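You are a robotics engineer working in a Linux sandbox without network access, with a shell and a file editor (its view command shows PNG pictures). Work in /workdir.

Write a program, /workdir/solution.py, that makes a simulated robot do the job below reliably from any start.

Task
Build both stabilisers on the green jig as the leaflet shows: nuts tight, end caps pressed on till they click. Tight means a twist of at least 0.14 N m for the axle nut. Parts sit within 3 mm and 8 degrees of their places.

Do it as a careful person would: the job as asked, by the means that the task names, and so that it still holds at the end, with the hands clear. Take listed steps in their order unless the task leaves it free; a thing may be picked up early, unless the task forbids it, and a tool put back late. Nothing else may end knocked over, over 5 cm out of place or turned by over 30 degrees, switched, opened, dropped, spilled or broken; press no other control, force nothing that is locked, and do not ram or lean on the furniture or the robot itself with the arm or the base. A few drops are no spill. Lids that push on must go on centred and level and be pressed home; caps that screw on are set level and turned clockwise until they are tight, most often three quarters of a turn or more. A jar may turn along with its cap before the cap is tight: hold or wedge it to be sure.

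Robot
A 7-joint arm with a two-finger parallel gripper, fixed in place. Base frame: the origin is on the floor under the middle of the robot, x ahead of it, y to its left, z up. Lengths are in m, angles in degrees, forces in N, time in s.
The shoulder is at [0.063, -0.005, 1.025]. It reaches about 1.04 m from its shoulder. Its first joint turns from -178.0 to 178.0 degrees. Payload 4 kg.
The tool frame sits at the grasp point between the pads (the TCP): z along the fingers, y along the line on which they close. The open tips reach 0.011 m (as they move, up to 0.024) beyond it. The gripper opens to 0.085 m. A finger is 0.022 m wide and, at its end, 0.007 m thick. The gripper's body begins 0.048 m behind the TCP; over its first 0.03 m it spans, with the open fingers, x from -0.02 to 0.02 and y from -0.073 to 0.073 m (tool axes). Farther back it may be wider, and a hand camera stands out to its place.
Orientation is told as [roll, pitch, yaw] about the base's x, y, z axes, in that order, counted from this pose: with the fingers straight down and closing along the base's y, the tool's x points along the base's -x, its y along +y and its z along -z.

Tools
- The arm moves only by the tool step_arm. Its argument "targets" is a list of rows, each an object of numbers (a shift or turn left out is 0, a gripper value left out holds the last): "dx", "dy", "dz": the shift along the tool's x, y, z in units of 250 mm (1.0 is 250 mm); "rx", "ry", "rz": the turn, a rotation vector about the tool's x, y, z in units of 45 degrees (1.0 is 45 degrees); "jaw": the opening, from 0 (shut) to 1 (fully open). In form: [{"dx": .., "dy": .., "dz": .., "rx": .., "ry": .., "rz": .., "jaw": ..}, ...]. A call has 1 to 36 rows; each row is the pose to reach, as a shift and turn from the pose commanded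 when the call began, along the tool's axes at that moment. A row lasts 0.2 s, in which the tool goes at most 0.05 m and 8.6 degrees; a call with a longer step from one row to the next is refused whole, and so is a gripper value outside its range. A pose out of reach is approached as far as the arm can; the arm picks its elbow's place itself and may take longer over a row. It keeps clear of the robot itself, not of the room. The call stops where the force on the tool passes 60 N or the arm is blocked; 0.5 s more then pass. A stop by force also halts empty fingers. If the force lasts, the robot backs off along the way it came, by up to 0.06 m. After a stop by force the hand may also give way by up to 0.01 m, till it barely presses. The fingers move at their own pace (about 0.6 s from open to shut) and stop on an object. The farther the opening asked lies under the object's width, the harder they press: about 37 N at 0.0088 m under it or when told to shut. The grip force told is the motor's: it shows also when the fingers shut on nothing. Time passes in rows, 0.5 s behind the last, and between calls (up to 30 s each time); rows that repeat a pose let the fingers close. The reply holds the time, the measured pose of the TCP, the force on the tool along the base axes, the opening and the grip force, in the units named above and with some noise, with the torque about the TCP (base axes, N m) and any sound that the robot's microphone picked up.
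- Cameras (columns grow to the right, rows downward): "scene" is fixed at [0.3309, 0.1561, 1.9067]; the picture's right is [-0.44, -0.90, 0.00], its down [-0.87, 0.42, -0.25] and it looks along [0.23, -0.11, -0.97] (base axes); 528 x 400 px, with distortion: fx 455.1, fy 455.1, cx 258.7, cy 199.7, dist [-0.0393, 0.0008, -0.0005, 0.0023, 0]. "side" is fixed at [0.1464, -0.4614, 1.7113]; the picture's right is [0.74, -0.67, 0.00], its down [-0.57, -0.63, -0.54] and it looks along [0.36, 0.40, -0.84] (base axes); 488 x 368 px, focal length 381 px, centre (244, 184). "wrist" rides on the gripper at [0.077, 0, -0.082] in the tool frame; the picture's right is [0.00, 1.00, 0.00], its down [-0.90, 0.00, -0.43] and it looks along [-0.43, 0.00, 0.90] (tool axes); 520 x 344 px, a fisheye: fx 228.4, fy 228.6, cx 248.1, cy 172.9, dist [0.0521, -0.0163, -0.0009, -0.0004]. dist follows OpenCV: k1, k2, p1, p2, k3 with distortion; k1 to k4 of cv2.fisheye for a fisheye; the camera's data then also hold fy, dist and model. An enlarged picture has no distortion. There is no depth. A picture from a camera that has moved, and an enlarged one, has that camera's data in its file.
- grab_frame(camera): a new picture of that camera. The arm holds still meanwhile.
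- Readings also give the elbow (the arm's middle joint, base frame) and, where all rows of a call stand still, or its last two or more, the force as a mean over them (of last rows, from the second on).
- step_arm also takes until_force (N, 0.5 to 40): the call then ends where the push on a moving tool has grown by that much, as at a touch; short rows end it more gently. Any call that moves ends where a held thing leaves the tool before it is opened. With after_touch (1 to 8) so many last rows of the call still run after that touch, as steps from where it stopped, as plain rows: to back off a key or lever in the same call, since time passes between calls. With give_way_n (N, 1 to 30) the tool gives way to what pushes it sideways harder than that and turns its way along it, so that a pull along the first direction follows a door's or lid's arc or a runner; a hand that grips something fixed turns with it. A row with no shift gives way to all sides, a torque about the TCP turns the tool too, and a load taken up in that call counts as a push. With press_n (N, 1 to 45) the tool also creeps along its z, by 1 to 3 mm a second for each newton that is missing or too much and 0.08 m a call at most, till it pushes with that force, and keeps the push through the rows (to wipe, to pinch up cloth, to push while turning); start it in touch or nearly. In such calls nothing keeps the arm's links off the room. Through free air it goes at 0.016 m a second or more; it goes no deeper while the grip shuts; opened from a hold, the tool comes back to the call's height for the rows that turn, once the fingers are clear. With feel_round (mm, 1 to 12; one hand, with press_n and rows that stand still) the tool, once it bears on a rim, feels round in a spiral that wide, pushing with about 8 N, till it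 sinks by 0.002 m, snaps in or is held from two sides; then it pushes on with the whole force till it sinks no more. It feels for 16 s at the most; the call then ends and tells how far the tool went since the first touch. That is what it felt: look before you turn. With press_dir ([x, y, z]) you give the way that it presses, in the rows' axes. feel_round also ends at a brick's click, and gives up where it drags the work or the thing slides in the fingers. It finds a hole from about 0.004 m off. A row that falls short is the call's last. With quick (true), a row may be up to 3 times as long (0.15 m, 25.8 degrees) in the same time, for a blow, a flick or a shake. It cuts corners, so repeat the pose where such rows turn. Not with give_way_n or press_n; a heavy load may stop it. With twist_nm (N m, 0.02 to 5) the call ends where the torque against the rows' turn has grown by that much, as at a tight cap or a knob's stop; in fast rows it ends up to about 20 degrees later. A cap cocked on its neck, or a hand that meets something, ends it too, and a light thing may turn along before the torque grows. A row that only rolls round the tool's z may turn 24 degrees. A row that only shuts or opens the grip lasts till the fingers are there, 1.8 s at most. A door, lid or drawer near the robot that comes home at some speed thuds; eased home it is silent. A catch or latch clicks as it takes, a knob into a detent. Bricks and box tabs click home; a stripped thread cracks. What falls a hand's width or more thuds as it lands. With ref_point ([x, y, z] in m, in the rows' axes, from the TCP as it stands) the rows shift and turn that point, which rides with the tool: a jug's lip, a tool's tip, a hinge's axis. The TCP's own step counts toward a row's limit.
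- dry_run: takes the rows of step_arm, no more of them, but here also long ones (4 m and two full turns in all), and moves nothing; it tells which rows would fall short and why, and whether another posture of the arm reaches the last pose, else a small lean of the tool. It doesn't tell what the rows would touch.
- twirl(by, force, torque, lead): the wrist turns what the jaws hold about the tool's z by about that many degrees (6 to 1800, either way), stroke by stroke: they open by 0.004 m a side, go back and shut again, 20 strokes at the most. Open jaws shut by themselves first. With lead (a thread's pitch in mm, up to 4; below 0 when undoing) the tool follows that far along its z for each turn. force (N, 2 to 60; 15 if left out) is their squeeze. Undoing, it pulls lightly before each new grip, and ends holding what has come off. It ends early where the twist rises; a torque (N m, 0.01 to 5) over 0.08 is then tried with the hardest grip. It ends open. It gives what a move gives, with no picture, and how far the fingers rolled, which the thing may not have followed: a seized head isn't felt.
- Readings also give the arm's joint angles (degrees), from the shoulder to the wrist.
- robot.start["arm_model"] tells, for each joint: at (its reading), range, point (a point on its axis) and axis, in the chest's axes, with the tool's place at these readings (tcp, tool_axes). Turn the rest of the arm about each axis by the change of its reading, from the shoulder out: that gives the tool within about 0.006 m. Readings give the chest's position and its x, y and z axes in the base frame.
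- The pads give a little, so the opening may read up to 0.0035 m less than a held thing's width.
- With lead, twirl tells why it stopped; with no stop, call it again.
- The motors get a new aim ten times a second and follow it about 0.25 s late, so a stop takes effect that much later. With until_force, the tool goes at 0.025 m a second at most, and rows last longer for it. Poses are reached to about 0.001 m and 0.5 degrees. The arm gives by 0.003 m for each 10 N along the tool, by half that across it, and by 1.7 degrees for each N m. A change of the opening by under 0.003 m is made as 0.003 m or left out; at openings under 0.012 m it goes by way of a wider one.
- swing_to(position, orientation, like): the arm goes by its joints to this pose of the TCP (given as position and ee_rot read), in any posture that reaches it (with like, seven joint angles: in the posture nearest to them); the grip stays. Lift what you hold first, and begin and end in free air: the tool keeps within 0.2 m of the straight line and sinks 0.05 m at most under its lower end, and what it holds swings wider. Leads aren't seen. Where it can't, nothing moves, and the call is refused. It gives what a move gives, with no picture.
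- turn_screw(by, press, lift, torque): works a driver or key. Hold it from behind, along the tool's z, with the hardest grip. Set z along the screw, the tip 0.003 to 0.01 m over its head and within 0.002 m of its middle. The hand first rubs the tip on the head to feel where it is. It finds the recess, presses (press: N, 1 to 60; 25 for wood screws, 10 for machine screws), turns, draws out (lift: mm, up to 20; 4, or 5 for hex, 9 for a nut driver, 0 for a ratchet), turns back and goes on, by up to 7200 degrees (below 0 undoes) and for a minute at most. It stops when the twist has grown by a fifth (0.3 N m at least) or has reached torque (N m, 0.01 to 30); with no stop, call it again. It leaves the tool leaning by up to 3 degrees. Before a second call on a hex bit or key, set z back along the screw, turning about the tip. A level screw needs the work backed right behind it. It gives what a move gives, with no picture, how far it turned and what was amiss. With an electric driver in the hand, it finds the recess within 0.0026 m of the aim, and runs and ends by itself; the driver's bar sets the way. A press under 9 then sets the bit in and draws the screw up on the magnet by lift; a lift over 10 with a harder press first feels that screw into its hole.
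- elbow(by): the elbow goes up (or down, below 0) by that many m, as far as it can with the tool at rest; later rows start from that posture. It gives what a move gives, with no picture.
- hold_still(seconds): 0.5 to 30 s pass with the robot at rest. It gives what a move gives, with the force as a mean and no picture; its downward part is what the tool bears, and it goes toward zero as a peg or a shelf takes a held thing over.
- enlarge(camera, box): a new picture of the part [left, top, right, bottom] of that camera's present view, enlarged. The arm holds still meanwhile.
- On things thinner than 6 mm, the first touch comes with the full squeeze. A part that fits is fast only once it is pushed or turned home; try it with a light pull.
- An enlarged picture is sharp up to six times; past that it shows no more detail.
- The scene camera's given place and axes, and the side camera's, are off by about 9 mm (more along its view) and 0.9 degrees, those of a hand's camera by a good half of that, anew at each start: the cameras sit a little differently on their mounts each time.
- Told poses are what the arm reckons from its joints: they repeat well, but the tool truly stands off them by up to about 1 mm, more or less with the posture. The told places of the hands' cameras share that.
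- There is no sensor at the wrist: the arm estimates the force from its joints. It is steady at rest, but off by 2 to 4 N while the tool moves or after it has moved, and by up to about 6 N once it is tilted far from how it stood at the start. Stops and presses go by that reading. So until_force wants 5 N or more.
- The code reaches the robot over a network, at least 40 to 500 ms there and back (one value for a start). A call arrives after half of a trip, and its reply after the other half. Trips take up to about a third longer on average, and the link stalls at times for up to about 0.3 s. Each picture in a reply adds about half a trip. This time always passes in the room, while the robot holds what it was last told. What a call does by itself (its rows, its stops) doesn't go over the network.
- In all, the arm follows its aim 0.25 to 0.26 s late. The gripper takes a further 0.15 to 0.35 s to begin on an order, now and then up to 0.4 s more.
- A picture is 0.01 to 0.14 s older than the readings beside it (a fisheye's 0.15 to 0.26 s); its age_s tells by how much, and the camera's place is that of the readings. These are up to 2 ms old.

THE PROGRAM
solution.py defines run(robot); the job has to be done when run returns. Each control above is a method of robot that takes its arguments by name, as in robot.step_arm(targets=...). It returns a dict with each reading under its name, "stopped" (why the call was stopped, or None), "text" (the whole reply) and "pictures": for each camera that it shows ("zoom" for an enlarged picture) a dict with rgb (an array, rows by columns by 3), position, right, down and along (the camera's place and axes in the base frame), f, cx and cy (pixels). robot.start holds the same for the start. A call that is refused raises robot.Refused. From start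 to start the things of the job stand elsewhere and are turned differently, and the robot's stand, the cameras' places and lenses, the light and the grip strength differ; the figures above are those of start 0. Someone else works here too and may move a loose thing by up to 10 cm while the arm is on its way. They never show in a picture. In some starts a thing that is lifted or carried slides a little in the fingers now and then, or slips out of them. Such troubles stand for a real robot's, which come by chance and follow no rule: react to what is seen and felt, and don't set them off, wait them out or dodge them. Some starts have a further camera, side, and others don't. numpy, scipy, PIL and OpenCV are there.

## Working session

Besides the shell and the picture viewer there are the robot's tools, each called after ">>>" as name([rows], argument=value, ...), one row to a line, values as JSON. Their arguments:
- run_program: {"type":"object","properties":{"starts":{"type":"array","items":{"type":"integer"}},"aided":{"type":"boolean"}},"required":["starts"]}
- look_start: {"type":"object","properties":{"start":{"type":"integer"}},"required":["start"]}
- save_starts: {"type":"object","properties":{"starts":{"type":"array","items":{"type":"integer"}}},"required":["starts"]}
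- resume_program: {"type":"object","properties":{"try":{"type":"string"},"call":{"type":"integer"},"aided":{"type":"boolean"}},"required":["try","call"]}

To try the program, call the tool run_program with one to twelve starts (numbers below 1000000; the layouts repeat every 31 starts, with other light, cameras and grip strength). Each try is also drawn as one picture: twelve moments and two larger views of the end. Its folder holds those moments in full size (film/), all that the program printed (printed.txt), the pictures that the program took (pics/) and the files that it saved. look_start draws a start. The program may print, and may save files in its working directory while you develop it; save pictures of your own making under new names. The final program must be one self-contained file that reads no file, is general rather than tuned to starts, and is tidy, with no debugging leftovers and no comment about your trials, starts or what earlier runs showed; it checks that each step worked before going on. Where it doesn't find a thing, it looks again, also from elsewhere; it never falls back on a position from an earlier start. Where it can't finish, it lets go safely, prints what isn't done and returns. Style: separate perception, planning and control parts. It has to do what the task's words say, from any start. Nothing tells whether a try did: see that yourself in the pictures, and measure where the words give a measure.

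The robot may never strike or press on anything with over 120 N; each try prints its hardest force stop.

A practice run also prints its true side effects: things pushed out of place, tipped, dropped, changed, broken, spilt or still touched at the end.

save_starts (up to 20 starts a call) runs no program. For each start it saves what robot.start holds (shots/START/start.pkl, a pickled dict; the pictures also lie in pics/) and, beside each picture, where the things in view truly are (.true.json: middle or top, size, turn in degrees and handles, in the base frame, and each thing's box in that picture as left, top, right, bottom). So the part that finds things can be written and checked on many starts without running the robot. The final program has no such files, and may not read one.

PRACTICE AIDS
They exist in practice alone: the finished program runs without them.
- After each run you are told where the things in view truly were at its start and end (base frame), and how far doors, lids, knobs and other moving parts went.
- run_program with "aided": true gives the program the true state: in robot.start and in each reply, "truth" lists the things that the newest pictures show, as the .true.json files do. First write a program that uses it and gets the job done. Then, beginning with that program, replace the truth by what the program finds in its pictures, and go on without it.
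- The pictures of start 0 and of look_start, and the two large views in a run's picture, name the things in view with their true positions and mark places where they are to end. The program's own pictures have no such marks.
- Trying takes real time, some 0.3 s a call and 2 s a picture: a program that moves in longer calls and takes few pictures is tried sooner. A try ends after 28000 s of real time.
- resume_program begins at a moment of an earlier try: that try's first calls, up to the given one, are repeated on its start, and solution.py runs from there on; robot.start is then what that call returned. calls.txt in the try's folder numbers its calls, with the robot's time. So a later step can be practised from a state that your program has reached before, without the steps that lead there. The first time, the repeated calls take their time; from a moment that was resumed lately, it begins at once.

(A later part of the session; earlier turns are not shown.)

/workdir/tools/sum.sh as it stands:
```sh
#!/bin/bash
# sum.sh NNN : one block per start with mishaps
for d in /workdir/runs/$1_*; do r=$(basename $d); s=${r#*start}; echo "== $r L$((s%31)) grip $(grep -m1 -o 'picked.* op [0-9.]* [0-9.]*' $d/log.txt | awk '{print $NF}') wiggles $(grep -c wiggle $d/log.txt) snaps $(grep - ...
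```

>>> run_program(starts=[155,156,157,158,159,160,161,163,164,166,167,199])

```text
start 155: the program ran to its end; ended at 1316 s after 561 calls; force stops 0; side effects: none; picture: runs/029_start155/film.png
truly, at the start (base frame, m): stabiliser jig middle [0.665, 0.07, 0.818], turned -90.0 degrees; axle bolt middle [0.612, 0.305, 0.796], turned -21.0 degrees; brass bush middle [0.553, 0.413, 0.771], turned -93.0 degrees; stabiliser wheel middle [0.554, 0.526, 0.77], turned -173.0 degrees; wide washer middle [0.6, 0.359, 0.762], turned -93.0 degrees; wide washer middle [0.55, 0.361, 0.762], turned -93.0 degrees; spacer middle [0.426, 0.255, 0.746], turned 11.0 degrees; cranked bracket middle [0.554, 0.266, 0.796], turned -93.0 degrees; axle bolt middle [0.437, -0.128, 0.784], turned 107.0 degrees; brass bush middle [0.547, -0.271, 0.771], turned -90.0 degrees; stabiliser wheel middle [0.489, -0.437, 0.769], turned 63.0 degrees; wide washer middle [0.597, -0.219, 0.762], turned -90.0 degrees; wide washer middle [0.547, -0.219, 0.762], turned -90.0 degrees; spacer middle [0.559, -0.168, 0.758], turned -86.0 degrees; cranked bracket middle [0.557, -0.124, 0.796], turned -90.0 degrees; axle nut middle [0.468, 0.2, 0.745], turned 56.0 degrees
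truly, at the end (base frame, m): stabiliser jig middle [0.665, 0.07, 0.818], turned -90.0 degrees; axle bolt middle [0.618, 0.142, 0.807], turned -95.0 degrees; brass bush middle [0.618, 0.142, 0.79], turned -118.0 degrees; stabiliser wheel middle [0.618, 0.142, 0.79], turned 155.0 degrees; wide washer middle [0.618, 0.142, 0.811], turned -100.0 degrees; wide washer middle [0.618, 0.142, 0.829], turned -98.0 degrees; spacer middle [0.618, 0.142, 0.818], turned -7.0 degrees; cranked bracket middle [0.685, 0.142, 0.856], turned -90.0 degrees; axle bolt middle [0.618, -0.002, 0.807], turned 145.0 degrees; brass bush middle [0.618, -0.002, 0.79], turned -66.0 degrees; stabiliser wheel middle [0.618, -0.001, 0.79], turned 146.0 degrees; wide washer middle [0.618, -0.001, 0.829], turned -113.0 degrees; cranked bracket middle [0.686, -0.002, 0.856], turned -91.0 degrees; axle nut middle [0.618, 0.142, 0.835], turned -68.0 degrees; end cap middle [0.618, 0.142, 0.852], turned 172.0 degrees; axle nut middle [0.618, -0.002, 0.835], turned 173.0 degrees
Both stabilisers are built.

start 156: the program ran to its end; ended at 1425 s after 675 calls; force stops 0; side effects: none; picture: runs/029_start156/film.png
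truly, at the start (base frame, m): stabiliser jig middle [0.35, 0.449, 0.818], turned -45.0 degrees; axle bolt middle [-0.041, 0.545, 0.784], turned -173.0 degrees; brass bush middle [0.008, 0.625, 0.771], turned -33.0 degrees; stabiliser wheel middle [-0.139, 0.708, 0.768], turned 40.0 degrees; wide washer middle [0.079, 0.638, 0.762], turned -33.0 degrees; wide washer middle [0.051, 0.596, 0.762], turned -33.0 degrees; spacer middle [0.021, 0.404, 0.746], turned -24.0 degrees; cranked bracket middle [0.135, 0.551, 0.796], turned -33.0 degrees; axle bolt middle [0.391, 0.053, 0.784], turned -16.0 degrees; brass bush middle [0.511, 0.119, 0.771], turned -45.0 degrees; stabiliser wheel middle [0.618, -0.034, 0.766], turned -142.0 degrees; wide washer middle [0.509, 0.191, 0.762], turned -45.0 degrees; wide washer middle [0.474, 0.156, 0.762], turned -45.0 degrees; spacer middle [0.368, 0.126, 0.746], turned 33.0 degrees; cranked bracket middle [0.413, 0.229, 0.796], turned -45.0 degrees; axle nut middle [0.06, 0.499, 0.757], turned 147.0 degrees
truly, at the end (base frame, m): stabiliser jig middle [0.35, 0.449, 0.818], turned -45.0 degrees; axle bolt middle [0.266, 0.467, 0.807], turned -170.0 degrees; brass bush middle [0.266, 0.467, 0.79], turned -63.0 degrees; stabiliser wheel middle [0.265, 0.467, 0.79], turned 17.0 degrees; wide washer middle [0.266, 0.466, 0.811], turned -38.0 degrees; wide washer middle [0.266, 0.467, 0.829], turned -32.0 degrees; spacer middle [0.266, 0.466, 0.818], turned -106.0 degrees; cranked bracket middle [0.313, 0.515, 0.856], turned -45.0 degrees; axle bolt middle [0.368, 0.365, 0.807], turned 11.0 degrees; brass bush middle [0.367, 0.365, 0.79], turned -36.0 degrees; stabiliser wheel middle [0.367, 0.365, 0.79], turned -81.0 degrees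; wide washer middle [0.367, 0.365, 0.829], turned -14.0 degrees; spacer middle [0.368, 0.365, 0.818], turned 29.0 degrees; cranked bracket middle [0.415, 0.413, 0.856], turned -45.0 degrees; axle nut middle [0.266, 0.467, 0.835], turned -9.0 degrees; end cap middle [0.266, 0.467, 0.851], turned 83.0 degrees
Trying again: the bush is stuck above its seat.
Trying again: the fingers missed the wheel.
Trying again: the fingers missed the nut.
Trying again: the fingers missed the nut.
Both stabilisers are built.

start 157: the program ran to its end; ended at 1214 s after 568 calls; force stops 0; side effects: none; picture: runs/029_start157/film.png
truly, at the start (base frame, m): stabiliser jig middle [0.35, 0.449, 0.818], turned -45.0 degrees; axle bolt middle [0.194, 0.346, 0.784], turned -164.0 degrees; brass bush middle [0.02, 0.61, 0.771], turned -45.0 degrees; stabiliser wheel middle [-0.115, 0.735, 0.766], turned -104.0 degrees; wide washer middle [0.092, 0.608, 0.762], turned -45.0 degrees; wide washer middle [0.057, 0.573, 0.762], turned -45.0 degrees; spacer middle [-0.112, 0.553, 0.746], turned 78.0 degrees; cranked bracket middle [0.13, 0.512, 0.796], turned -45.0 degrees; axle bolt middle [0.303, 0.242, 0.784], turned 80.0 degrees; brass bush middle [0.527, 0.13, 0.771], turned -43.0 degrees; stabiliser wheel middle [0.635, -0.018, 0.767], turned -14.0 degrees; spacer middle [0.467, 0.221, 0.758], turned -131.0 degrees; cranked bracket middle [0.425, 0.236, 0.796], turned -43.0 degrees; axle nut middle [0.035, 0.448, 0.745], turned -65.0 degrees; end cap middle [0.076, 0.692, 0.749], turned 10.0 degrees; axle nut middle [0.293, 0.188, 0.745], turned 110.0 degrees
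truly, at the end (base frame, m): stabiliser jig middle [0.35, 0.449, 0.818], turned -45.0 degrees; axle bolt middle [0.266, 0.467, 0.807], turned -170.0 degrees; brass bush middle [0.266, 0.466, 0.79], turned -77.0 degrees; stabiliser wheel middle [0.266, 0.465, 0.79], turned -114.0 degrees; wide washer middle [0.266, 0.466, 0.811], turned -34.0 degrees; wide washer middle [0.266, 0.467, 0.829], turned -31.0 degrees; spacer middle [0.266, 0.467, 0.818], turned 125.0 degrees; cranked bracket middle [0.314, 0.514, 0.856], turned -46.0 degrees; axle bolt middle [0.368, 0.365, 0.807], turned 70.0 degrees; brass bush middle [0.368, 0.365, 0.79], turned -23.0 degrees; stabiliser wheel middle [0.367, 0.364, 0.79], turned 68.0 degrees; wide washer middle [0.368, 0.365, 0.829], turned -36.0 degrees; spacer middle [0.368, 0.365, 0.818], turned -27.0 degrees; cranked bracket middle [0.416, 0.412, 0.856], turned -46.0 degrees; axle nut middle [0.266, 0.467, 0.835], turned 173.0 degrees; end cap middle [0.266, 0.467, 0.852], turned 22.0 degrees
Both stabilisers are built.

start 158: the program ran to its end; ended at 1258 s after 571 calls; force stops 0; side effects: none; picture: runs/029_start158/film.png
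truly, at the start (base frame, m): stabiliser jig middle [0.456, 0.484, 0.818], turned -45.0 degrees; axle bolt middle [0.067, 0.644, 0.796], turned 57.0 degrees; brass bush middle [0.115, 0.66, 0.771], turned -46.0 degrees; stabiliser wheel middle [-0.024, 0.697, 0.77], turned -118.0 degrees; wide washer middle [0.188, 0.658, 0.762], turned -46.0 degrees; wide washer middle [0.152, 0.623, 0.762], turned -46.0 degrees; spacer middle [0.198, 0.605, 0.758], turned 54.0 degrees; cranked bracket middle [0.225, 0.561, 0.796], turned -46.0 degrees; axle bolt middle [0.755, 0.03, 0.784], turned -66.0 degrees; brass bush middle [0.627, 0.171, 0.771], turned -43.0 degrees; stabiliser wheel middle [0.636, 0.054, 0.77], turned 41.0 degrees; wide washer middle [0.624, 0.243, 0.762], turned -43.0 degrees; wide washer middle [0.59, 0.207, 0.762], turned -43.0 degrees; spacer middle [0.452, 0.164, 0.746], turned 12.0 degrees; cranked bracket middle [0.527, 0.278, 0.796], turned -43.0 degrees; axle nut middle [0.135, 0.468, 0.745], turned -4.0 degrees
truly, at the end (base frame, m): stabiliser jig middle [0.456, 0.484, 0.818], turned -45.0 degrees; axle bolt middle [0.372, 0.502, 0.807], turned 11.0 degrees; brass bush middle [0.372, 0.502, 0.79], turned -92.0 degrees; stabiliser wheel middle [0.372, 0.502, 0.79], turned 162.0 degrees; wide washer middle [0.372, 0.503, 0.811], turned -50.0 degrees; wide washer middle [0.372, 0.502, 0.829], turned -57.0 degrees; cranked bracket middle [0.419, 0.551, 0.856], turned -45.0 degrees; axle bolt middle [0.474, 0.4, 0.807], turned -50.0 degrees; brass bush middle [0.474, 0.4, 0.79], turned -13.0 degrees; stabiliser wheel middle [0.473, 0.4, 0.79], turned 70.0 degrees; wide washer middle [0.474, 0.4, 0.811], turned -33.0 degrees; wide washer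 middle [0.474, 0.4, 0.829], turned -21.0 degrees; spacer middle [0.474, 0.4, 0.818], turned 20.0 degrees; cranked bracket middle [0.522, 0.448, 0.856], turned -45.0 degrees; axle nut middle [0.372, 0.502, 0.835], turned -73.0 degrees; end cap middle [0.372, 0.502, 0.852], turned 29.0 degrees
Both stabilisers are built.

start 159: the program ran to its end; ended at 1208 s after 565 calls; force stops 0; side effects: none; picture: runs/029_start159/film.png
truly, at the start (base frame, m): stabiliser jig middle [0.491, 0.52, 0.818], turned -45.0 degrees; axle bolt middle [0.286, 0.419, 0.784], turned -89.0 degrees; brass bush middle [0.162, 0.669, 0.771], turned -45.0 degrees; stabiliser wheel middle [0.081, 0.761, 0.77], turned -71.0 degrees; wide washer middle [0.234, 0.668, 0.762], turned -45.0 degrees; wide washer middle [0.199, 0.632, 0.762], turned -45.0 degrees; spacer middle [0.217, 0.458, 0.746], turned 103.0 degrees; cranked bracket middle [0.273, 0.572, 0.796], turned -45.0 degrees; axle bolt middle [0.618, 0.283, 0.796], turned 136.0 degrees; brass bush middle [0.666, 0.195, 0.771], turned -42.0 degrees; stabiliser wheel middle [0.72, 0.095, 0.77], turned 47.0 degrees; wide washer middle [0.661, 0.267, 0.762], turned -42.0 degrees; wide washer middle [0.627, 0.23, 0.762], turned -42.0 degrees; spacer middle [0.339, 0.356, 0.746], turned -157.0 degrees; cranked bracket middle [0.563, 0.3, 0.796], turned -42.0 degrees; axle nut middle [0.202, 0.729, 0.757], turned 155.0 degrees
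truly, at the end (base frame, m): stabiliser jig middle [0.491, 0.52, 0.818], turned -45.0 degrees; axle bolt middle [0.407, 0.537, 0.807], turned -110.0 degrees; brass bush middle [0.408, 0.537, 0.79], turned -65.0 degrees; stabiliser wheel middle [0.407, 0.538, 0.79], turned -130.0 degrees; wide washer middle [0.407, 0.537, 0.811], turned -56.0 degrees; wide washer middle [0.407, 0.537, 0.829], turned -56.0 degrees; spacer middle [0.407, 0.537, 0.818], turned 90.0 degrees; cranked bracket middle [0.455, 0.585, 0.856], turned -45.0 degrees; axle bolt middle [0.509, 0.436, 0.807], turned -170.0 degrees; brass bush middle [0.509, 0.436, 0.79], turned 2.0 degrees; stabiliser wheel middle [0.509, 0.436, 0.79], turned 76.0 degrees; wide washer middle [0.509, 0.435, 0.811], turned -37.0 degrees; wide washer middle [0.509, 0.435, 0.829], turned -33.0 degrees; cranked bracket middle [0.557, 0.483, 0.856], turned -46.0 degrees; axle nut middle [0.407, 0.537, 0.835], turned 103.0 degrees; end cap middle [0.407, 0.537, 0.851], turned 82.0 degrees
Both stabilisers are built.

start 160: the program ran to its end; ended at 1379 s after 600 calls; force stops 0; side effects: none; picture: runs/029_start160/film.png
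truly, at the start (base frame, m): stabiliser jig middle [0.456, 0.555, 0.818], turned -45.0 degrees; axle bolt middle [0.127, 0.863, 0.784], turned -51.0 degrees; brass bush middle [0.126, 0.716, 0.771], turned -45.0 degrees; stabiliser wheel middle [0.01, 0.789, 0.77], turned -148.0 degrees; wide washer middle [0.198, 0.714, 0.762], turned -45.0 degrees; wide washer middle [0.163, 0.679, 0.762], turned -45.0 degrees; spacer middle [0.236, 0.458, 0.746], turned 95.0 degrees; cranked bracket middle [0.236, 0.618, 0.796], turned -45.0 degrees; axle bolt middle [0.456, 0.219, 0.784], turned 55.0 degrees; brass bush middle [0.625, 0.238, 0.771], turned -43.0 degrees; stabiliser wheel middle [0.714, 0.11, 0.77], turned 176.0 degrees; wide washer middle [0.621, 0.31, 0.762], turned -43.0 degrees; wide washer middle [0.587, 0.273, 0.762], turned -43.0 degrees; spacer middle [0.501, 0.177, 0.746], turned -105.0 degrees; cranked bracket middle [0.523, 0.344, 0.796], turned -43.0 degrees; axle nut middle [0.105, 0.689, 0.757], turned -132.0 degrees
truly, at the end (base frame, m): stabiliser jig middle [0.456, 0.555, 0.818], turned -45.0 degrees; axle bolt middle [0.372, 0.573, 0.807], turned 10.0 degrees; brass bush middle [0.371, 0.573, 0.79], turned -61.0 degrees; stabiliser wheel middle [0.371, 0.572, 0.79], turned -162.0 degrees; wide washer middle [0.372, 0.573, 0.811], turned -56.0 degrees; wide washer middle [0.372, 0.573, 0.829], turned -53.0 degrees; spacer middle [0.372, 0.573, 0.818], turned 77.0 degrees; cranked bracket middle [0.42, 0.621, 0.856], turned -46.0 degrees; axle bolt middle [0.474, 0.471, 0.807], turned 70.0 degrees; brass bush middle [0.474, 0.471, 0.79], turned -17.0 degrees; stabiliser wheel middle [0.473, 0.47, 0.79], turned -142.0 degrees; wide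 washer middle [0.474, 0.471, 0.829], turned -21.0 degrees; cranked bracket middle [0.522, 0.518, 0.856], turned -45.0 degrees; axle nut middle [0.372, 0.573, 0.835], turned -140.0 degrees; end cap middle [0.372, 0.573, 0.852], turned -153.0 degrees; axle nut middle [0.474, 0.471, 0.835], turned -81.0 degrees
Both stabilisers are built.

start 161: the program ran to its end; ended at 1327 s after 560 calls; force stops 0; side effects: none; picture: runs/029_start161/film.png
truly, at the start (base frame, m): stabiliser jig middle [0.715, 0.12, 0.818], turned -90.0 degrees; axle bolt middle [0.527, 0.215, 0.784], turned 165.0 degrees; brass bush middle [0.595, 0.467, 0.771], turned -90.0 degrees; stabiliser wheel middle [0.639, 0.641, 0.767], turned 82.0 degrees; wide washer middle [0.645, 0.415, 0.762], turned -90.0 degrees; wide washer middle [0.595, 0.415, 0.762], turned -90.0 degrees; spacer middle [0.796, 0.363, 0.746], turned 165.0 degrees; cranked bracket middle [0.604, 0.32, 0.796], turned -90.0 degrees; axle bolt middle [0.488, -0.113, 0.784], turned 134.0 degrees; brass bush middle [0.613, -0.231, 0.771], turned -86.0 degrees; stabiliser wheel middle [0.598, -0.407, 0.767], turned 5.0 degrees; wide washer middle [0.66, -0.176, 0.762], turned -86.0 degrees; wide washer middle [0.61, -0.179, 0.762], turned -86.0 degrees; spacer middle [0.544, 0.171, 0.746], turned -171.0 degrees; cranked bracket middle [0.612, -0.084, 0.796], turned -86.0 degrees; axle nut middle [0.661, 0.361, 0.757], turned -32.0 degrees
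truly, at the end (base frame, m): stabiliser jig middle [0.715, 0.12, 0.818], turned -90.0 degrees; axle bolt middle [0.668, 0.192, 0.807], turned 146.0 degrees; brass bush middle [0.668, 0.192, 0.79], turned -114.0 degrees; stabiliser wheel middle [0.668, 0.192, 0.79], turned 107.0 degrees; wide washer middle [0.668, 0.192, 0.811], turned -74.0 degrees; wide washer middle [0.668, 0.192, 0.829], turned -91.0 degrees; cranked bracket middle [0.736, 0.193, 0.856], turned -90.0 degrees; axle bolt middle [0.668, 0.048, 0.807], turned 146.0 degrees; brass bush middle [0.668, 0.048, 0.79], turned -72.0 degrees; stabiliser wheel middle [0.668, 0.048, 0.79], turned 170.0 degrees; wide washer middle [0.668, 0.048, 0.811], turned -67.0 degrees; wide washer middle [0.668, 0.048, 0.829], turned -62.0 degrees; spacer middle [0.668, 0.048, 0.818], turned 155.0 degrees; cranked bracket middle [0.736, 0.049, 0.856], turned -90.0 degrees; axle nut middle [0.668, 0.192, 0.835], turned -114.0 degrees; end cap middle [0.668, 0.192, 0.851], turned 134.0 degrees
Both stabilisers are built.

start 163: the program ran to its end; ended at 1275 s after 574 calls; force stops 0; side effects: none; picture: runs/029_start163/film.png
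truly, at the start (base frame, m): stabiliser jig middle [0.615, 0.12, 0.818], turned -90.0 degrees; axle bolt middle [0.456, 0.235, 0.784], turned -52.0 degrees; brass bush middle [0.482, 0.457, 0.771], turned -88.0 degrees; stabiliser wheel middle [0.441, 0.613, 0.77], turned 120.0 degrees; wide washer middle [0.534, 0.407, 0.762], turned -88.0 degrees; wide washer middle [0.484, 0.405, 0.762], turned -88.0 degrees; spacer middle [0.55, 0.476, 0.758], turned 40.0 degrees; cranked bracket middle [0.496, 0.31, 0.796], turned -88.0 degrees; axle bolt middle [0.39, -0.196, 0.784], turned -9.0 degrees; brass bush middle [0.509, -0.226, 0.771], turned -88.0 degrees; stabiliser wheel middle [0.481, -0.4, 0.767], turned 43.0 degrees; wide washer middle [0.557, -0.173, 0.762], turned -88.0 degrees; wide washer middle [0.507, -0.174, 0.762], turned -88.0 degrees; spacer middle [0.397, -0.248, 0.746], turned 14.0 degrees; cranked bracket middle [0.514, -0.079, 0.796], turned -88.0 degrees; axle nut middle [0.41, 0.491, 0.757], turned -27.0 degrees
truly, at the end (base frame, m): stabiliser jig middle [0.615, 0.12, 0.818], turned -90.0 degrees; axle bolt middle [0.568, 0.192, 0.807], turned -95.0 degrees; brass bush middle [0.568, 0.193, 0.79], turned -136.0 degrees; stabiliser wheel middle [0.567, 0.193, 0.79], turned -3.0 degrees; wide washer middle [0.568, 0.193, 0.811], turned -100.0 degrees; wide washer middle [0.568, 0.193, 0.829], turned -94.0 degrees; spacer middle [0.568, 0.192, 0.818], turned 13.0 degrees; cranked bracket middle [0.635, 0.193, 0.856], turned -90.0 degrees; axle bolt middle [0.568, 0.048, 0.807], turned 26.0 degrees; brass bush middle [0.568, 0.049, 0.79], turned -71.0 degrees; stabiliser wheel middle [0.568, 0.048, 0.79], turned 137.0 degrees; wide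 washer middle [0.568, 0.049, 0.811], turned -71.0 degrees; wide washer middle [0.568, 0.049, 0.829], turned -65.0 degrees; spacer middle [0.568, 0.049, 0.818], turned 29.0 degrees; cranked bracket middle [0.635, 0.049, 0.856], turned -90.0 degrees; axle nut middle [0.568, 0.192, 0.835], turned -115.0 degrees
Both stabilisers are built.

start 164: the program ran to its end; ended at 1305 s after 575 calls; force stops 0; side effects: none; picture: runs/029_start164/film.png
truly, at the start (base frame, m): stabiliser jig middle [0.456, 0.414, 0.818], turned -45.0 degrees; axle bolt middle [0.238, 0.602, 0.784], turned 166.0 degrees; brass bush middle [0.126, 0.574, 0.771], turned -45.0 degrees; stabiliser wheel middle [0.05, 0.674, 0.77], turned 50.0 degrees; wide washer middle [0.198, 0.573, 0.762], turned -45.0 degrees; wide washer middle [0.163, 0.537, 0.762], turned -45.0 degrees; spacer middle [0.265, 0.368, 0.746], turned 103.0 degrees; cranked bracket middle [0.236, 0.477, 0.796], turned -45.0 degrees; axle bolt middle [0.532, 0.111, 0.796], turned -142.0 degrees; brass bush middle [0.617, 0.083, 0.771], turned -45.0 degrees; stabiliser wheel middle [0.658, -0.023, 0.77], turned -166.0 degrees; wide washer middle [0.615, 0.156, 0.762], turned -45.0 degrees; wide washer middle [0.58, 0.12, 0.762], turned -45.0 degrees; spacer middle [0.466, 0.088, 0.746], turned 6.0 degrees; cranked bracket middle [0.519, 0.194, 0.796], turned -45.0 degrees; axle nut middle [0.272, 0.3, 0.745], turned -37.0 degrees
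truly, at the end (base frame, m): stabiliser jig middle [0.456, 0.414, 0.818], turned -45.0 degrees; axle bolt middle [0.372, 0.431, 0.807], turned 130.0 degrees; brass bush middle [0.372, 0.432, 0.79], turned -65.0 degrees; stabiliser wheel middle [0.371, 0.432, 0.79], turned 4.0 degrees; wide washer middle [0.372, 0.432, 0.811], turned -60.0 degrees; wide washer middle [0.372, 0.431, 0.829], turned -57.0 degrees; spacer middle [0.372, 0.431, 0.818], turned 92.0 degrees; cranked bracket middle [0.42, 0.479, 0.856], turned -46.0 degrees; axle bolt middle [0.474, 0.33, 0.807], turned -110.0 degrees; brass bush middle [0.474, 0.33, 0.79], turned -12.0 degrees; stabiliser wheel middle [0.474, 0.33, 0.79], turned -135.0 degrees; wide washer middle [0.473, 0.33, 0.829], turned -39.0 degrees; spacer middle [0.474, 0.329, 0.818], turned -4.0 degrees; cranked bracket middle [0.522, 0.377, 0.856], turned -46.0 degrees; axle nut middle [0.372, 0.431, 0.835], turned -81.0 degrees; end cap middle [0.372, 0.431, 0.851], turned 108.0 degrees
Both stabilisers are built.

start 166: the program ran to its end; ended at 1377 s after 605 calls; force stops 0; side effects: none; picture: runs/029_start166/film.png
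truly, at the start (base frame, m): stabiliser jig middle [0.385, 0.484, 0.818], turned -45.0 degrees; axle bolt middle [0.211, 0.717, 0.784], turned -9.0 degrees; brass bush middle [0.055, 0.645, 0.771], turned -45.0 degrees; stabiliser wheel middle [-0.086, 0.767, 0.766], turned 70.0 degrees; wide washer middle [0.127, 0.643, 0.762], turned -45.0 degrees; wide washer middle [0.092, 0.608, 0.762], turned -45.0 degrees; spacer middle [0.067, 0.777, 0.746], turned -172.0 degrees; cranked bracket middle [0.165, 0.547, 0.796], turned -45.0 degrees; axle bolt middle [0.506, 0.045, 0.784], turned 147.0 degrees; brass bush middle [0.553, 0.17, 0.771], turned -44.0 degrees; stabiliser wheel middle [0.649, 0.056, 0.77], turned 138.0 degrees; wide washer middle [0.551, 0.242, 0.762], turned -44.0 degrees; wide washer middle [0.516, 0.206, 0.762], turned -44.0 degrees; spacer middle [0.344, 0.337, 0.746], turned -18.0 degrees; cranked bracket middle [0.455, 0.279, 0.796], turned -44.0 degrees; axle nut middle [-0.001, 0.535, 0.745], turned -163.0 degrees
truly, at the end (base frame, m): stabiliser jig middle [0.385, 0.484, 0.818], turned -45.0 degrees; axle bolt middle [0.301, 0.502, 0.807], turned -49.0 degrees; brass bush middle [0.301, 0.502, 0.79], turned -78.0 degrees; stabiliser wheel middle [0.3, 0.502, 0.79], turned -68.0 degrees; wide washer middle [0.301, 0.503, 0.811], turned -40.0 degrees; wide washer middle [0.301, 0.502, 0.829], turned -33.0 degrees; spacer middle [0.301, 0.502, 0.818], turned -158.0 degrees; cranked bracket middle [0.348, 0.551, 0.856], turned -45.0 degrees; axle bolt middle [0.403, 0.4, 0.807], turned -169.0 degrees; brass bush middle [0.403, 0.401, 0.79], turned -23.0 degrees; stabiliser wheel middle [0.403, 0.4, 0.79], turned 178.0 degrees; wide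 washer middle [0.403, 0.401, 0.829], turned -26.0 degrees; spacer middle [0.403, 0.4, 0.818], turned 2.0 degrees; cranked bracket middle [0.45, 0.449, 0.856], turned -45.0 degrees; axle nut middle [0.301, 0.502, 0.835], turned 171.0 degrees; end cap middle [0.301, 0.502, 0.852], turned 23.0 degrees
Trying again: the fingers missed the cap.
Both stabilisers are built.

start 167: the program ran to its end; ended at 1916 s after 853 calls; force stops 0; side effects: none; picture: runs/029_start167/film.png
truly, at the start (base frame, m): stabiliser jig middle [0.421, 0.449, 0.818], turned -45.0 degrees; axle bolt middle [0.086, 0.46, 0.784], turned -105.0 degrees; brass bush middle [0.091, 0.61, 0.771], turned -45.0 degrees; stabiliser wheel middle [-0.063, 0.66, 0.77], turned -2.0 degrees; wide washer middle [0.163, 0.608, 0.762], turned -45.0 degrees; wide washer middle [0.127, 0.573, 0.762], turned -45.0 degrees; spacer middle [0.168, 0.547, 0.758], turned 150.0 degrees; cranked bracket middle [0.201, 0.512, 0.796], turned -45.0 degrees; axle bolt middle [0.378, 0.204, 0.784], turned -72.0 degrees; brass bush middle [0.581, 0.119, 0.771], turned -45.0 degrees; stabiliser wheel middle [0.677, -0.024, 0.768], turned -144.0 degrees; wide washer middle [0.58, 0.191, 0.762], turned -45.0 degrees; wide washer middle [0.544, 0.156, 0.762], turned -45.0 degrees; spacer middle [0.481, 0.167, 0.758], turned -15.0 degrees; cranked bracket middle [0.484, 0.229, 0.796], turned -45.0 degrees; axle nut middle [0.251, 0.406, 0.745], turned -164.0 degrees
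truly, at the end (base frame, m): stabiliser jig middle [0.421, 0.449, 0.818], turned -45.0 degrees; axle bolt middle [0.337, 0.467, 0.807], turned -170.0 degrees; brass bush middle [0.336, 0.467, 0.79], turned -77.0 degrees; stabiliser wheel middle [0.335, 0.467, 0.79], turned -42.0 degrees; wide washer middle [0.336, 0.467, 0.811], turned -61.0 degrees; wide washer middle [0.336, 0.467, 0.829], turned -60.0 degrees; cranked bracket middle [0.384, 0.513, 0.856], turned -46.0 degrees; axle bolt middle [0.438, 0.365, 0.807], turned -109.0 degrees; brass bush middle [0.438, 0.365, 0.79], turned -17.0 degrees; stabiliser wheel middle [0.438, 0.365, 0.79], turned -90.0 degrees; wide washer middle [0.438, 0.365, 0.811], turned -53.0 degrees; wide washer middle [0.438, 0.364, 0.829], turned -40.0 degrees; spacer middle [0.438, 0.364, 0.818], turned 8.0 degrees; cranked bracket middle [0.485, 0.413, 0.856], turned -44.0 degrees; axle nut middle [0.337, 0.467, 0.835], turned 173.0 degrees; end cap middle [0.337, 0.467, 0.852], turned 132.0 degrees
Trying again: the bush slipped out of the fingers.
Trying again: the bush is not on the jig.
Trying again: the bush is no longer where it was seen.
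Trying again: the bush is no longer where it was seen.
Trying again: the bush is no longer where it was seen.
Trying again: the bush is no longer where it was seen.
Trying again: the fingers have no room round the bush.
Trying again: the fingers missed the wheel.
Both stabilisers are built.

start 199: the program ran to its end; ended at 1236 s after 583 calls; force stops 0; side effects: none; picture: runs/029_start199/film.png
truly, at the start (base frame, m): stabiliser jig middle [0.456, 0.484, 0.818], turned -45.0 degrees; axle bolt middle [0.028, 0.549, 0.747], turned -78.0 degrees; brass bush middle [0.124, 0.651, 0.771], turned -48.0 degrees; stabiliser wheel middle [-0.009, 0.75, 0.769], turned 68.0 degrees; wide washer middle [0.196, 0.647, 0.762], turned -48.0 degrees; wide washer middle [0.159, 0.613, 0.762], turned -48.0 degrees; spacer middle [0.277, 0.414, 0.746], turned 176.0 degrees; cranked bracket middle [0.229, 0.549, 0.796], turned -48.0 degrees; axle bolt middle [0.414, 0.335, 0.784], turned 70.0 degrees; brass bush middle [0.617, 0.154, 0.771], turned -45.0 degrees; stabiliser wheel middle [0.614, 0.02, 0.768], turned 61.0 degrees; wide washer middle [0.615, 0.226, 0.762], turned -45.0 degrees; wide washer middle [0.58, 0.191, 0.762], turned -45.0 degrees; spacer middle [0.472, 0.147, 0.746], turned -14.0 degrees; cranked bracket middle [0.519, 0.264, 0.796], turned -45.0 degrees; axle nut middle [0.071, 0.501, 0.745], turned 153.0 degrees
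truly, at the end (base frame, m): stabiliser jig middle [0.456, 0.484, 0.818], turned -45.0 degrees; axle bolt middle [0.372, 0.502, 0.807], turned -49.0 degrees; stabiliser wheel middle [0.372, 0.502, 0.79], turned -62.0 degrees; wide washer middle [0.372, 0.502, 0.811], turned -67.0 degrees; wide washer middle [0.372, 0.502, 0.829], turned -45.0 degrees; spacer middle [0.372, 0.502, 0.818], turned 157.0 degrees; cranked bracket middle [0.419, 0.551, 0.856], turned -45.0 degrees; axle bolt middle [0.474, 0.4, 0.807], turned 70.0 degrees; brass bush middle [0.474, 0.4, 0.79], turned -36.0 degrees; stabiliser wheel middle [0.474, 0.4, 0.79], turned 50.0 degrees; wide washer middle [0.473, 0.4, 0.811], turned -36.0 degrees; wide washer middle [0.474, 0.4, 0.829], turned -19.0 degrees; spacer middle [0.473, 0.4, 0.818], turned -27.0 degrees; cranked bracket middle [0.522, 0.448, 0.856], turned -46.0 degrees; axle nut middle [0.372, 0.502, 0.835], turned 111.0 degrees; end cap middle [0.372, 0.502, 0.851], turned -167.0 degrees
Both stabilisers are built.
```

```bash
cd /workdir; tools/sum.sh 029
```

```text
== 029_start155 L0 grip 43.90 wiggles 1 snaps 2 stagings 0 [3565 t1316 c561 v101] END

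== 029_start156 L1 grip 21.60 wiggles 0 snaps 2 stagings 0 [3654 t1424 c675 v132] END
[c160 v42] bush is stuck above its seat;[c223 v52] fingers missed the wheel;[c471 v92] fingers missed the nut;[c489 v96] fingers missed the nut;
== 029_start157 L2 grip 22.20 wiggles 2 snaps 2 stagings 0 [3519 t1214 c568 v102] END

== 029_start158 L3 grip 30.00 wiggles 3 snaps 2 stagings 0 [3515 t1258 c571 v102] END

== 029_start159 L4 grip 36.70 wiggles 0 snaps 2 stagings 0 [3403 t1208 c565 v101] END

== 029_start160 L5 grip 43.90 wiggles 8 snaps 2 stagings 1 [3843 t1379 c600 v106] END

== 029_start161 L6 grip 26.00 wiggles 0 snaps 2 stagings 0 [3489 t1327 c560 v101] END

== 029_start163 L8 grip 28.20 wiggles 4 snaps 2 stagings 0 [3574 t1275 c574 v101] END

== 029_start164 L9 grip 42.90 wiggles 2 snaps 2 stagings 0 [3495 t1305 c575 v102] END

== 029_start166 L11 grip 27.10 wiggles 0 snaps 2 stagings 1 [3563 t1377 c605 v110] END
[c533 v98] fingers missed the cap;
== 029_start167 L12 grip 22.70 wiggles 0 snaps 2 stagings 1 [4625 t1916 c853 v225] END
[c149 v40] bush slipped;[c152 v41] bush is not on the jig;[c190 v59] bush is no longer where it was seen;[c228 v77] bush is no longer where it was seen;[c238 v81] bush is no longer where it was seen;[c276 v99] bush is no longer where it was seen;[c369 v141] fingers have no room round the bush;[c467 v167] fingers missed the wheel;
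== 029_start199 L13 grip 25.70 wiggles 1 snaps 2 stagings 1 [3581 t1236 c583 v105] END
```

```bash
cd /workdir; cat tools/lg.sh; grep -n "" runs/029_start167/log.txt | awk -F: '{print}' | sed -n '/FIT bush right/,/FIT wheel right/p' | cut -c1-230 | head -90; echo ------; sed -n '/FIT bush left/,/FIT wheel left/p' runs/029_start156/log.txt | cut -c1-230
```

```text
#!/bin/sh
sed -E 's/^\[[0-9]+ /[/; s/the force on the tool changed by as much as was asked/FORCE/; s/stopped in row/stop/' /workdir/runs/$1/log.txt | tr -s ' ' | cut -c1-${2:-200}
43:[660 t238 c136 v38] FIT bush right
44:[677 t249 c142 v40]  pinpoint bush 0.81@346,-121 z -10.71 [ 0.4  0.6 -0.8]
45:[694 t260 c148 v40]  picked lean -0.20 [-0.5  0.  42.2] op 14.10 23.20 [ 26.3  44.6  23.4  86.2 -20.3  53.3  10.8]
46:[699 t263 c149 v40]    said: heard: thud | stopped in row 10: the held thing left the tool; the commanded pose is now the measured one [-0.2  0.  -0.2] op 0.00
47:[699 t263 c149 v40] MISHAP the bush slipped out of the fingers
48:[699 t263 c149 v40] FIT bush right
49:[705 t265 c152 v41]   tip 0.48 [-0.4  0. ]
50:[705 t265 c152 v41]  onbolt bush 0.09 [ 1.4 -1.3 40.5  0.1 -0.3 -0. ]
51:[706 t265 c152 v41] MISHAP the bush is not on the jig
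52:[706 t265 c152 v41] FIT bush right
53:[713 t269 c156 v43] found 2 views 3 bracket 0.86@199,-113 spacer 0.79@241,-158 nut 0.70@137,-152
54:[845 t301 c184 v57] found 14 views 15 wheel 0.83@-490,-193 bracket 0.83@200,-113 wheel 0.77/t10@515,-155 bracket 0.74@-200,-111 washer 0.95@-295,-70 washer 0.95@295,-71 washer 0.95@295,-121 washer 0.93@-295,-120 spacer 0.78@241
55:[890 t340 c190 v59]  pinpoint bush 0.17/t88@-486,68 z 24.07 [ 3.1 22.1 39.7]
56:[892 t340 c190 v59] found 2 views 0 
57:[892 t340 c190 v59] MISHAP the bush is no longer where it was seen
58:[892 t340 c190 v59] FIT bush right
59:[1013 t379 c218 v73] found 14 views 14 wheel 0.84@-490,-193 bracket 0.83@200,-113 wheel 0.79/t10@515,-155 bracket 0.74@-200,-111 washer 0.95@-294,-70 washer 0.95@295,-71 washer 0.95@294,-121 washer 0.93@-295,-120 cap 0.78@40,-1
60:[1049 t413 c222 v75] found 2 views 1 bush 0.35/t86@-421,46
61:[1069 t427 c228 v77]  pinpoint bush 0.20/t89@-424,69 z 16.47 [14.5 18.7 32. ]
62:[1069 t427 c228 v77] found 2 views 0 
63:[1069 t427 c228 v77] MISHAP the bush is no longer where it was seen
64:[1069 t427 c228 v77] FIT bush right
65:[1087 t437 c232 v79] found 2 views 2 washer 0.86@-294,-70 bush 0.31/t90@-482,48
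66:[1110 t452 c238 v81]  pinpoint bush 0.19/t73@-487,52 z 31.80 [-0.   6.6 52.4]
67:[1111 t452 c238 v81] found 2 views 0 
68:[1111 t452 c238 v81] MISHAP the bush is no longer where it was seen
69:[1111 t452 c238 v81] FIT bush right
70:[1226 t491 c266 v95] found 14 views 15 wheel 0.84@-490,-193 bracket 0.82@200,-113 wheel 0.79/t10@515,-155 bracket 0.73@-199,-111 washer 0.95@-295,-70 washer 0.95@295,-71 washer 0.95@295,-121 washer 0.94@-295,-120 cap 0.78@39,-1
71:[1257 t526 c270 v97] found 2 views 0 
72:[1275 t538 c276 v99]  pinpoint bush 0.08@-123,-276 z -31.55 [-9.7  5.9  2.5]
73:[1275 t538 c276 v99] found 2 views 0 
74:[1275 t538 c276 v99] MISHAP the bush is no longer where it was seen
75:[1275 t538 c276 v99] FIT bush right
76:[1287 t545 c280 v101] found 2 views 2 cap 0.74@-13,-190 nut 0.66@-90,-151
77:[1372 t577 c308 v115] found 14 views 14 wheel 0.83@-490,-193 bracket 0.82@200,-113 wheel 0.78/t10@515,-155 bracket 0.74@-200,-111 washer 0.95@-295,-70 washer 0.95@294,-72 washer 0.94@-295,-120 washer 0.94@294,-121 spacer 0.77@2
78:[1414 t619 c314 v118]    said: out of reach, approached as far as the arm can: row 1 [ 0.1 -0.5  0.2] op 85.10
79:[1414 t619 c314 v118] elbow [-57.1  39.6 -63.5  98.    6.2  35.   49.5] [-25.2  24.8  -9.6  99.2 -45.6  45.7  92.1]
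80:[1490 t647 c344 v136] found 21 views 15 wheel 0.79@-490,-194 bracket 0.77@200,-113 wheel 0.74/t9@515,-155 bracket 0.59@-202,-110 washer 0.94@-294,-70 washer 0.93@295,-122 washer 0.93@-294,-120 spacer 0.92@242,-158 washer 0.92@2
81:[1521 t682 c348 v137]    said: out of reach, approached as far as the arm can: row 1 [ 0.   0.3 -1.1] op 85.10
82:[1521 t682 c348 v137] elbow [ 60.7  47.6  58.8  85.2 -41.7  71.3 -38.6] [ 36.2  37.2  11.7  84.2  -8.2  59.7 -64.8]
83:[1529 t687 c351 v138]  pinpoint bush 0.64@216,-66 z -11.12 [ 0.4  0.9 -1.2]
84:[1542 t696 c357 v140]  pinpoint bracket 0.68@199,-112 z 0.88 [0.1 0.6 1. ]
85:[1554 t707 c362 v140]  picked lean -9.70 [-69.8   0.   42.3] op 30.10 23.40 [ 18.5  31.6 -10.9 106.9   5.4  32.7  13.4]
86:[1565 t713 c365 v141]  held bracket 0.82 [ 0.6 -0.2 -1.2 -0.2 -0.6  0.1]
87:[1574 t718 c367 v141]   let go at [  -4.3 -236.9  -22.1] tilt 0.09 [-0.8 -0.5  0.2]
88:[1578 t722 c369 v141]  set down bracket 1.00@59,-220
89:[1578 t722 c369 v141] MISHAP the fingers have no room round the bush
90:[1578 t722 c369 v141] FIT bush right
91:[1674 t753 c397 v155] found 14 views 15 wheel 0.84@-491,-193 wheel 0.80/t10@515,-155 bracket 0.73@-199,-110 washer 0.95@-295,-70 washer 0.95@294,-72 washer 0.95@294,-122 washer 0.93@-295,-120 spacer 0.77@241,-158 cap 0.77@40,-1
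92:[1710 t789 c401 v157] found 2 views 5 washer 0.93@294,-121 washer 0.92@294,-71 spacer 0.79@241,-159 nut 0.66@137,-152 bush 0.51@216,-67
93:[1722 t798 c407 v159]  pinpoint bush 0.61@217,-67 z -11.54 [ 0.7 -0.2 -1.5]
94:[1734 t809 c412 v159]  picked lean -29.70 [-7.5  0.  40.2] op 14.10 22.60 [-19.2  68.  -64.7  81.   31.8  61.3  78.1]
95:[1740 t812 c413 v159]    said: out of reach, approached as far as the arm can: row 1 [ 1.8  0.3 -0.7] op 14.10
96:[1740 t812 c413 v159] elbow [-19.2  68.  -64.7  81.   31.8  61.3  78.1] [  1.6  50.8 -15.9  82.  -19.3  57.9 116.3]
97:[1747 t816 c416 v160]  held bush 0.84 [ 0.2 -0.1 -2.5 -0.3  0.  -0.2]
98:[1747 t816 c416 v160]   tip 0.72 [-0.3 -0.7]
99:[1757 t822 c420 v160]   enter True [ 0.   0.5 -4.4] [ 0.3 -0.4  1.4]
100:[1762 t824 c421 v160]    said: stopped in row 2: the force on the tool changed by as much as was asked; the commanded pose now lies on the row's line, as far along as the tool got [-0.6 -0.5  0.5] op 14.10
101:[1766 t826 c422 v160]   let go at [ 72.3 -49.1  26.1] tilt 0.11 [ 0.8 -0.2  2. ]
102:[1777 t834 c427 v161]   tip 0.46 [-0.5 -0.2]
103:[1777 t834 c427 v161]  onbolt bush 0.75 [ 0.8  0.9  3.7 -0.3  0.3  0. ]
104:[1777 t834 c427 v161] FIT wheel left
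105:[1793 t845 c433 v163]  pinpoint wheel 0.75@-491,-193 z -9.59 [-0.1  0.5 -0.1]
106:[1809 t859 c439 v163]  picked lean -0.10 [ 0.  -0.  47.6] op 31.70 22.60 [101.1  61.1   1.8  45.   -1.7  73.8  -1.9]
107:[1823 t865 c442 v164]  held wheel 0.77 [ 0.  -0.1 -0.3 -0.3 -0.3 -0. ]
108:[1836 t874 c446 v164]   enter True [ 0.7 -0.  -4.9] [ 0.2 -0.2  0.5]
109:[1845 t879 c449 v164]   enter True [-0.   0.3 -4.4] [ 0.  -1.3 -0.2]
110:[1849 t882 c450 v164]   let go at [-72.2 -48.3  10. ] tilt 0.04 [-1.1  0.1  2.9]
111:[1859 t888 c455 v165]   tip 0.49 [0.2 0.1]
112:[1860 t888 c455 v165]  onbolt wheel 0.83 [-0.9  0.1  1.  -0.5  0.3 -0.1]
113:[1860 t888 c455 v165] FIT wheel right
------
[551 t172 c109 v34] FIT bush left
[567 t181 c115 v36]  pinpoint bush 0.83@-366,-118 z -9.67 [-1.  -0.4  0.3]
[579 t190 c120 v36]  picked lean 0.10 [-0.5 -0.  42.3] op 14.00 22.30 [92.8 54.7 -4.5 60.8  4.1 64.7 -2.4]
[590 t195 c123 v37]  held bush 0.78 [-0.3 -0.2  0.  -0.1  0.2  0. ]
[590 t195 c123 v37]   tip 0.50 [-0.7  0.2]
[601 t200 c127 v37]   enter True [ 0.3  0.4 -4.8] [-2.4  0.5  0.8]
[609 t204 c128 v37]   let go at [-72.3 -47.8   9.7] tilt 0.17 [-1.9  1.5  4.8]
[619 t209 c133 v38]   tip 0.48 [-0.4  0.2]
[619 t209 c133 v38]  onbolt bush 0.82 [ 0.7  0.8  1.   0.1 -0.2 -0. ]
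[619 t209 c133 v38] FIT bush right
[636 t219 c139 v40]  pinpoint bush 0.78@346,-121 z -9.63 [-1.1 -0.3  0.3]
[653 t229 c145 v40]  picked lean 0.10 [ 0.   0.  42.3] op 13.60 22.40 [ 24.9  36.9  15.3 100.6 -12.8  44.2  19. ]
[664 t233 c148 v41]  held bush 0.71 [-0.4 -0.   0.1 -0.4  0.3  0. ]
[664 t233 c148 v41]   tip 0.47 [-0.1 -0. ]
[675 t238 c152 v41]   enter True [-0.4  0.6 -4.4] [-0.5  0.4  2.4]
[680 t241 c153 v41]    said: stopped in row 2: the force on the tool changed by as much as was asked; the commanded pose now lies on the row's line, as far along as the tool got [-2.1 -1.5  2.8] op 13.60
[683 t242 c154 v41]    said: stopped in row 1: the force on the tool changed by as much as was asked; the commanded pose now lies on the row's line, as far along as the tool got [-3.5 -0.5  1. ] op 13.60
[685 t242 c155 v41]   let go at [ 71.3 -47.2  57.5] tilt 0.11 [-3.5 -0.5  0.7]
[696 t248 c160 v42]   tip 0.27 [-3.1 -2.9]
[696 t248 c160 v42]  onbolt bush 0.95 [ 0.3  0.8 48.4 -0.1 -0.2 -0. ]
[696 t248 c160 v42] MISHAP the bush is stuck above its seat
[696 t248 c160 v42] FIT bush right
[714 t258 c166 v44]  pinpoint bush 0.91@71,-47 z 58.37 [0.3 0.2 0.7]
[734 t271 c171 v44]  picked lean -0.20 [-0.1 -0.  42.6] op 13.60 22.00 [53.9 31.5  6.2 93.8 -3.8 54.8  7.3]
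[741 t274 c174 v45]  held bush 0.69 [-0.6 -0.3  0.6  0.3  0.1  0. ]
[741 t274 c174 v45]   tip 0.50 [-0.3 -0. ]
[751 t279 c178 v45]   enter True [ 0.4  0.2 -4.3] [-2.4  0.6  1.3]
[759 t282 c179 v45]   let go at [ 71.4 -47.7   9.7] tilt 0.08 [-1.   1.3  1. ]
[767 t288 c184 v46]   tip 0.48 [-0.4  0. ]
[768 t288 c184 v46]  onbolt bush 0.83 [ 0.7  1.   1.8 -0.  -0.1  0. ]
[768 t288 c184 v46] FIT wheel left
```

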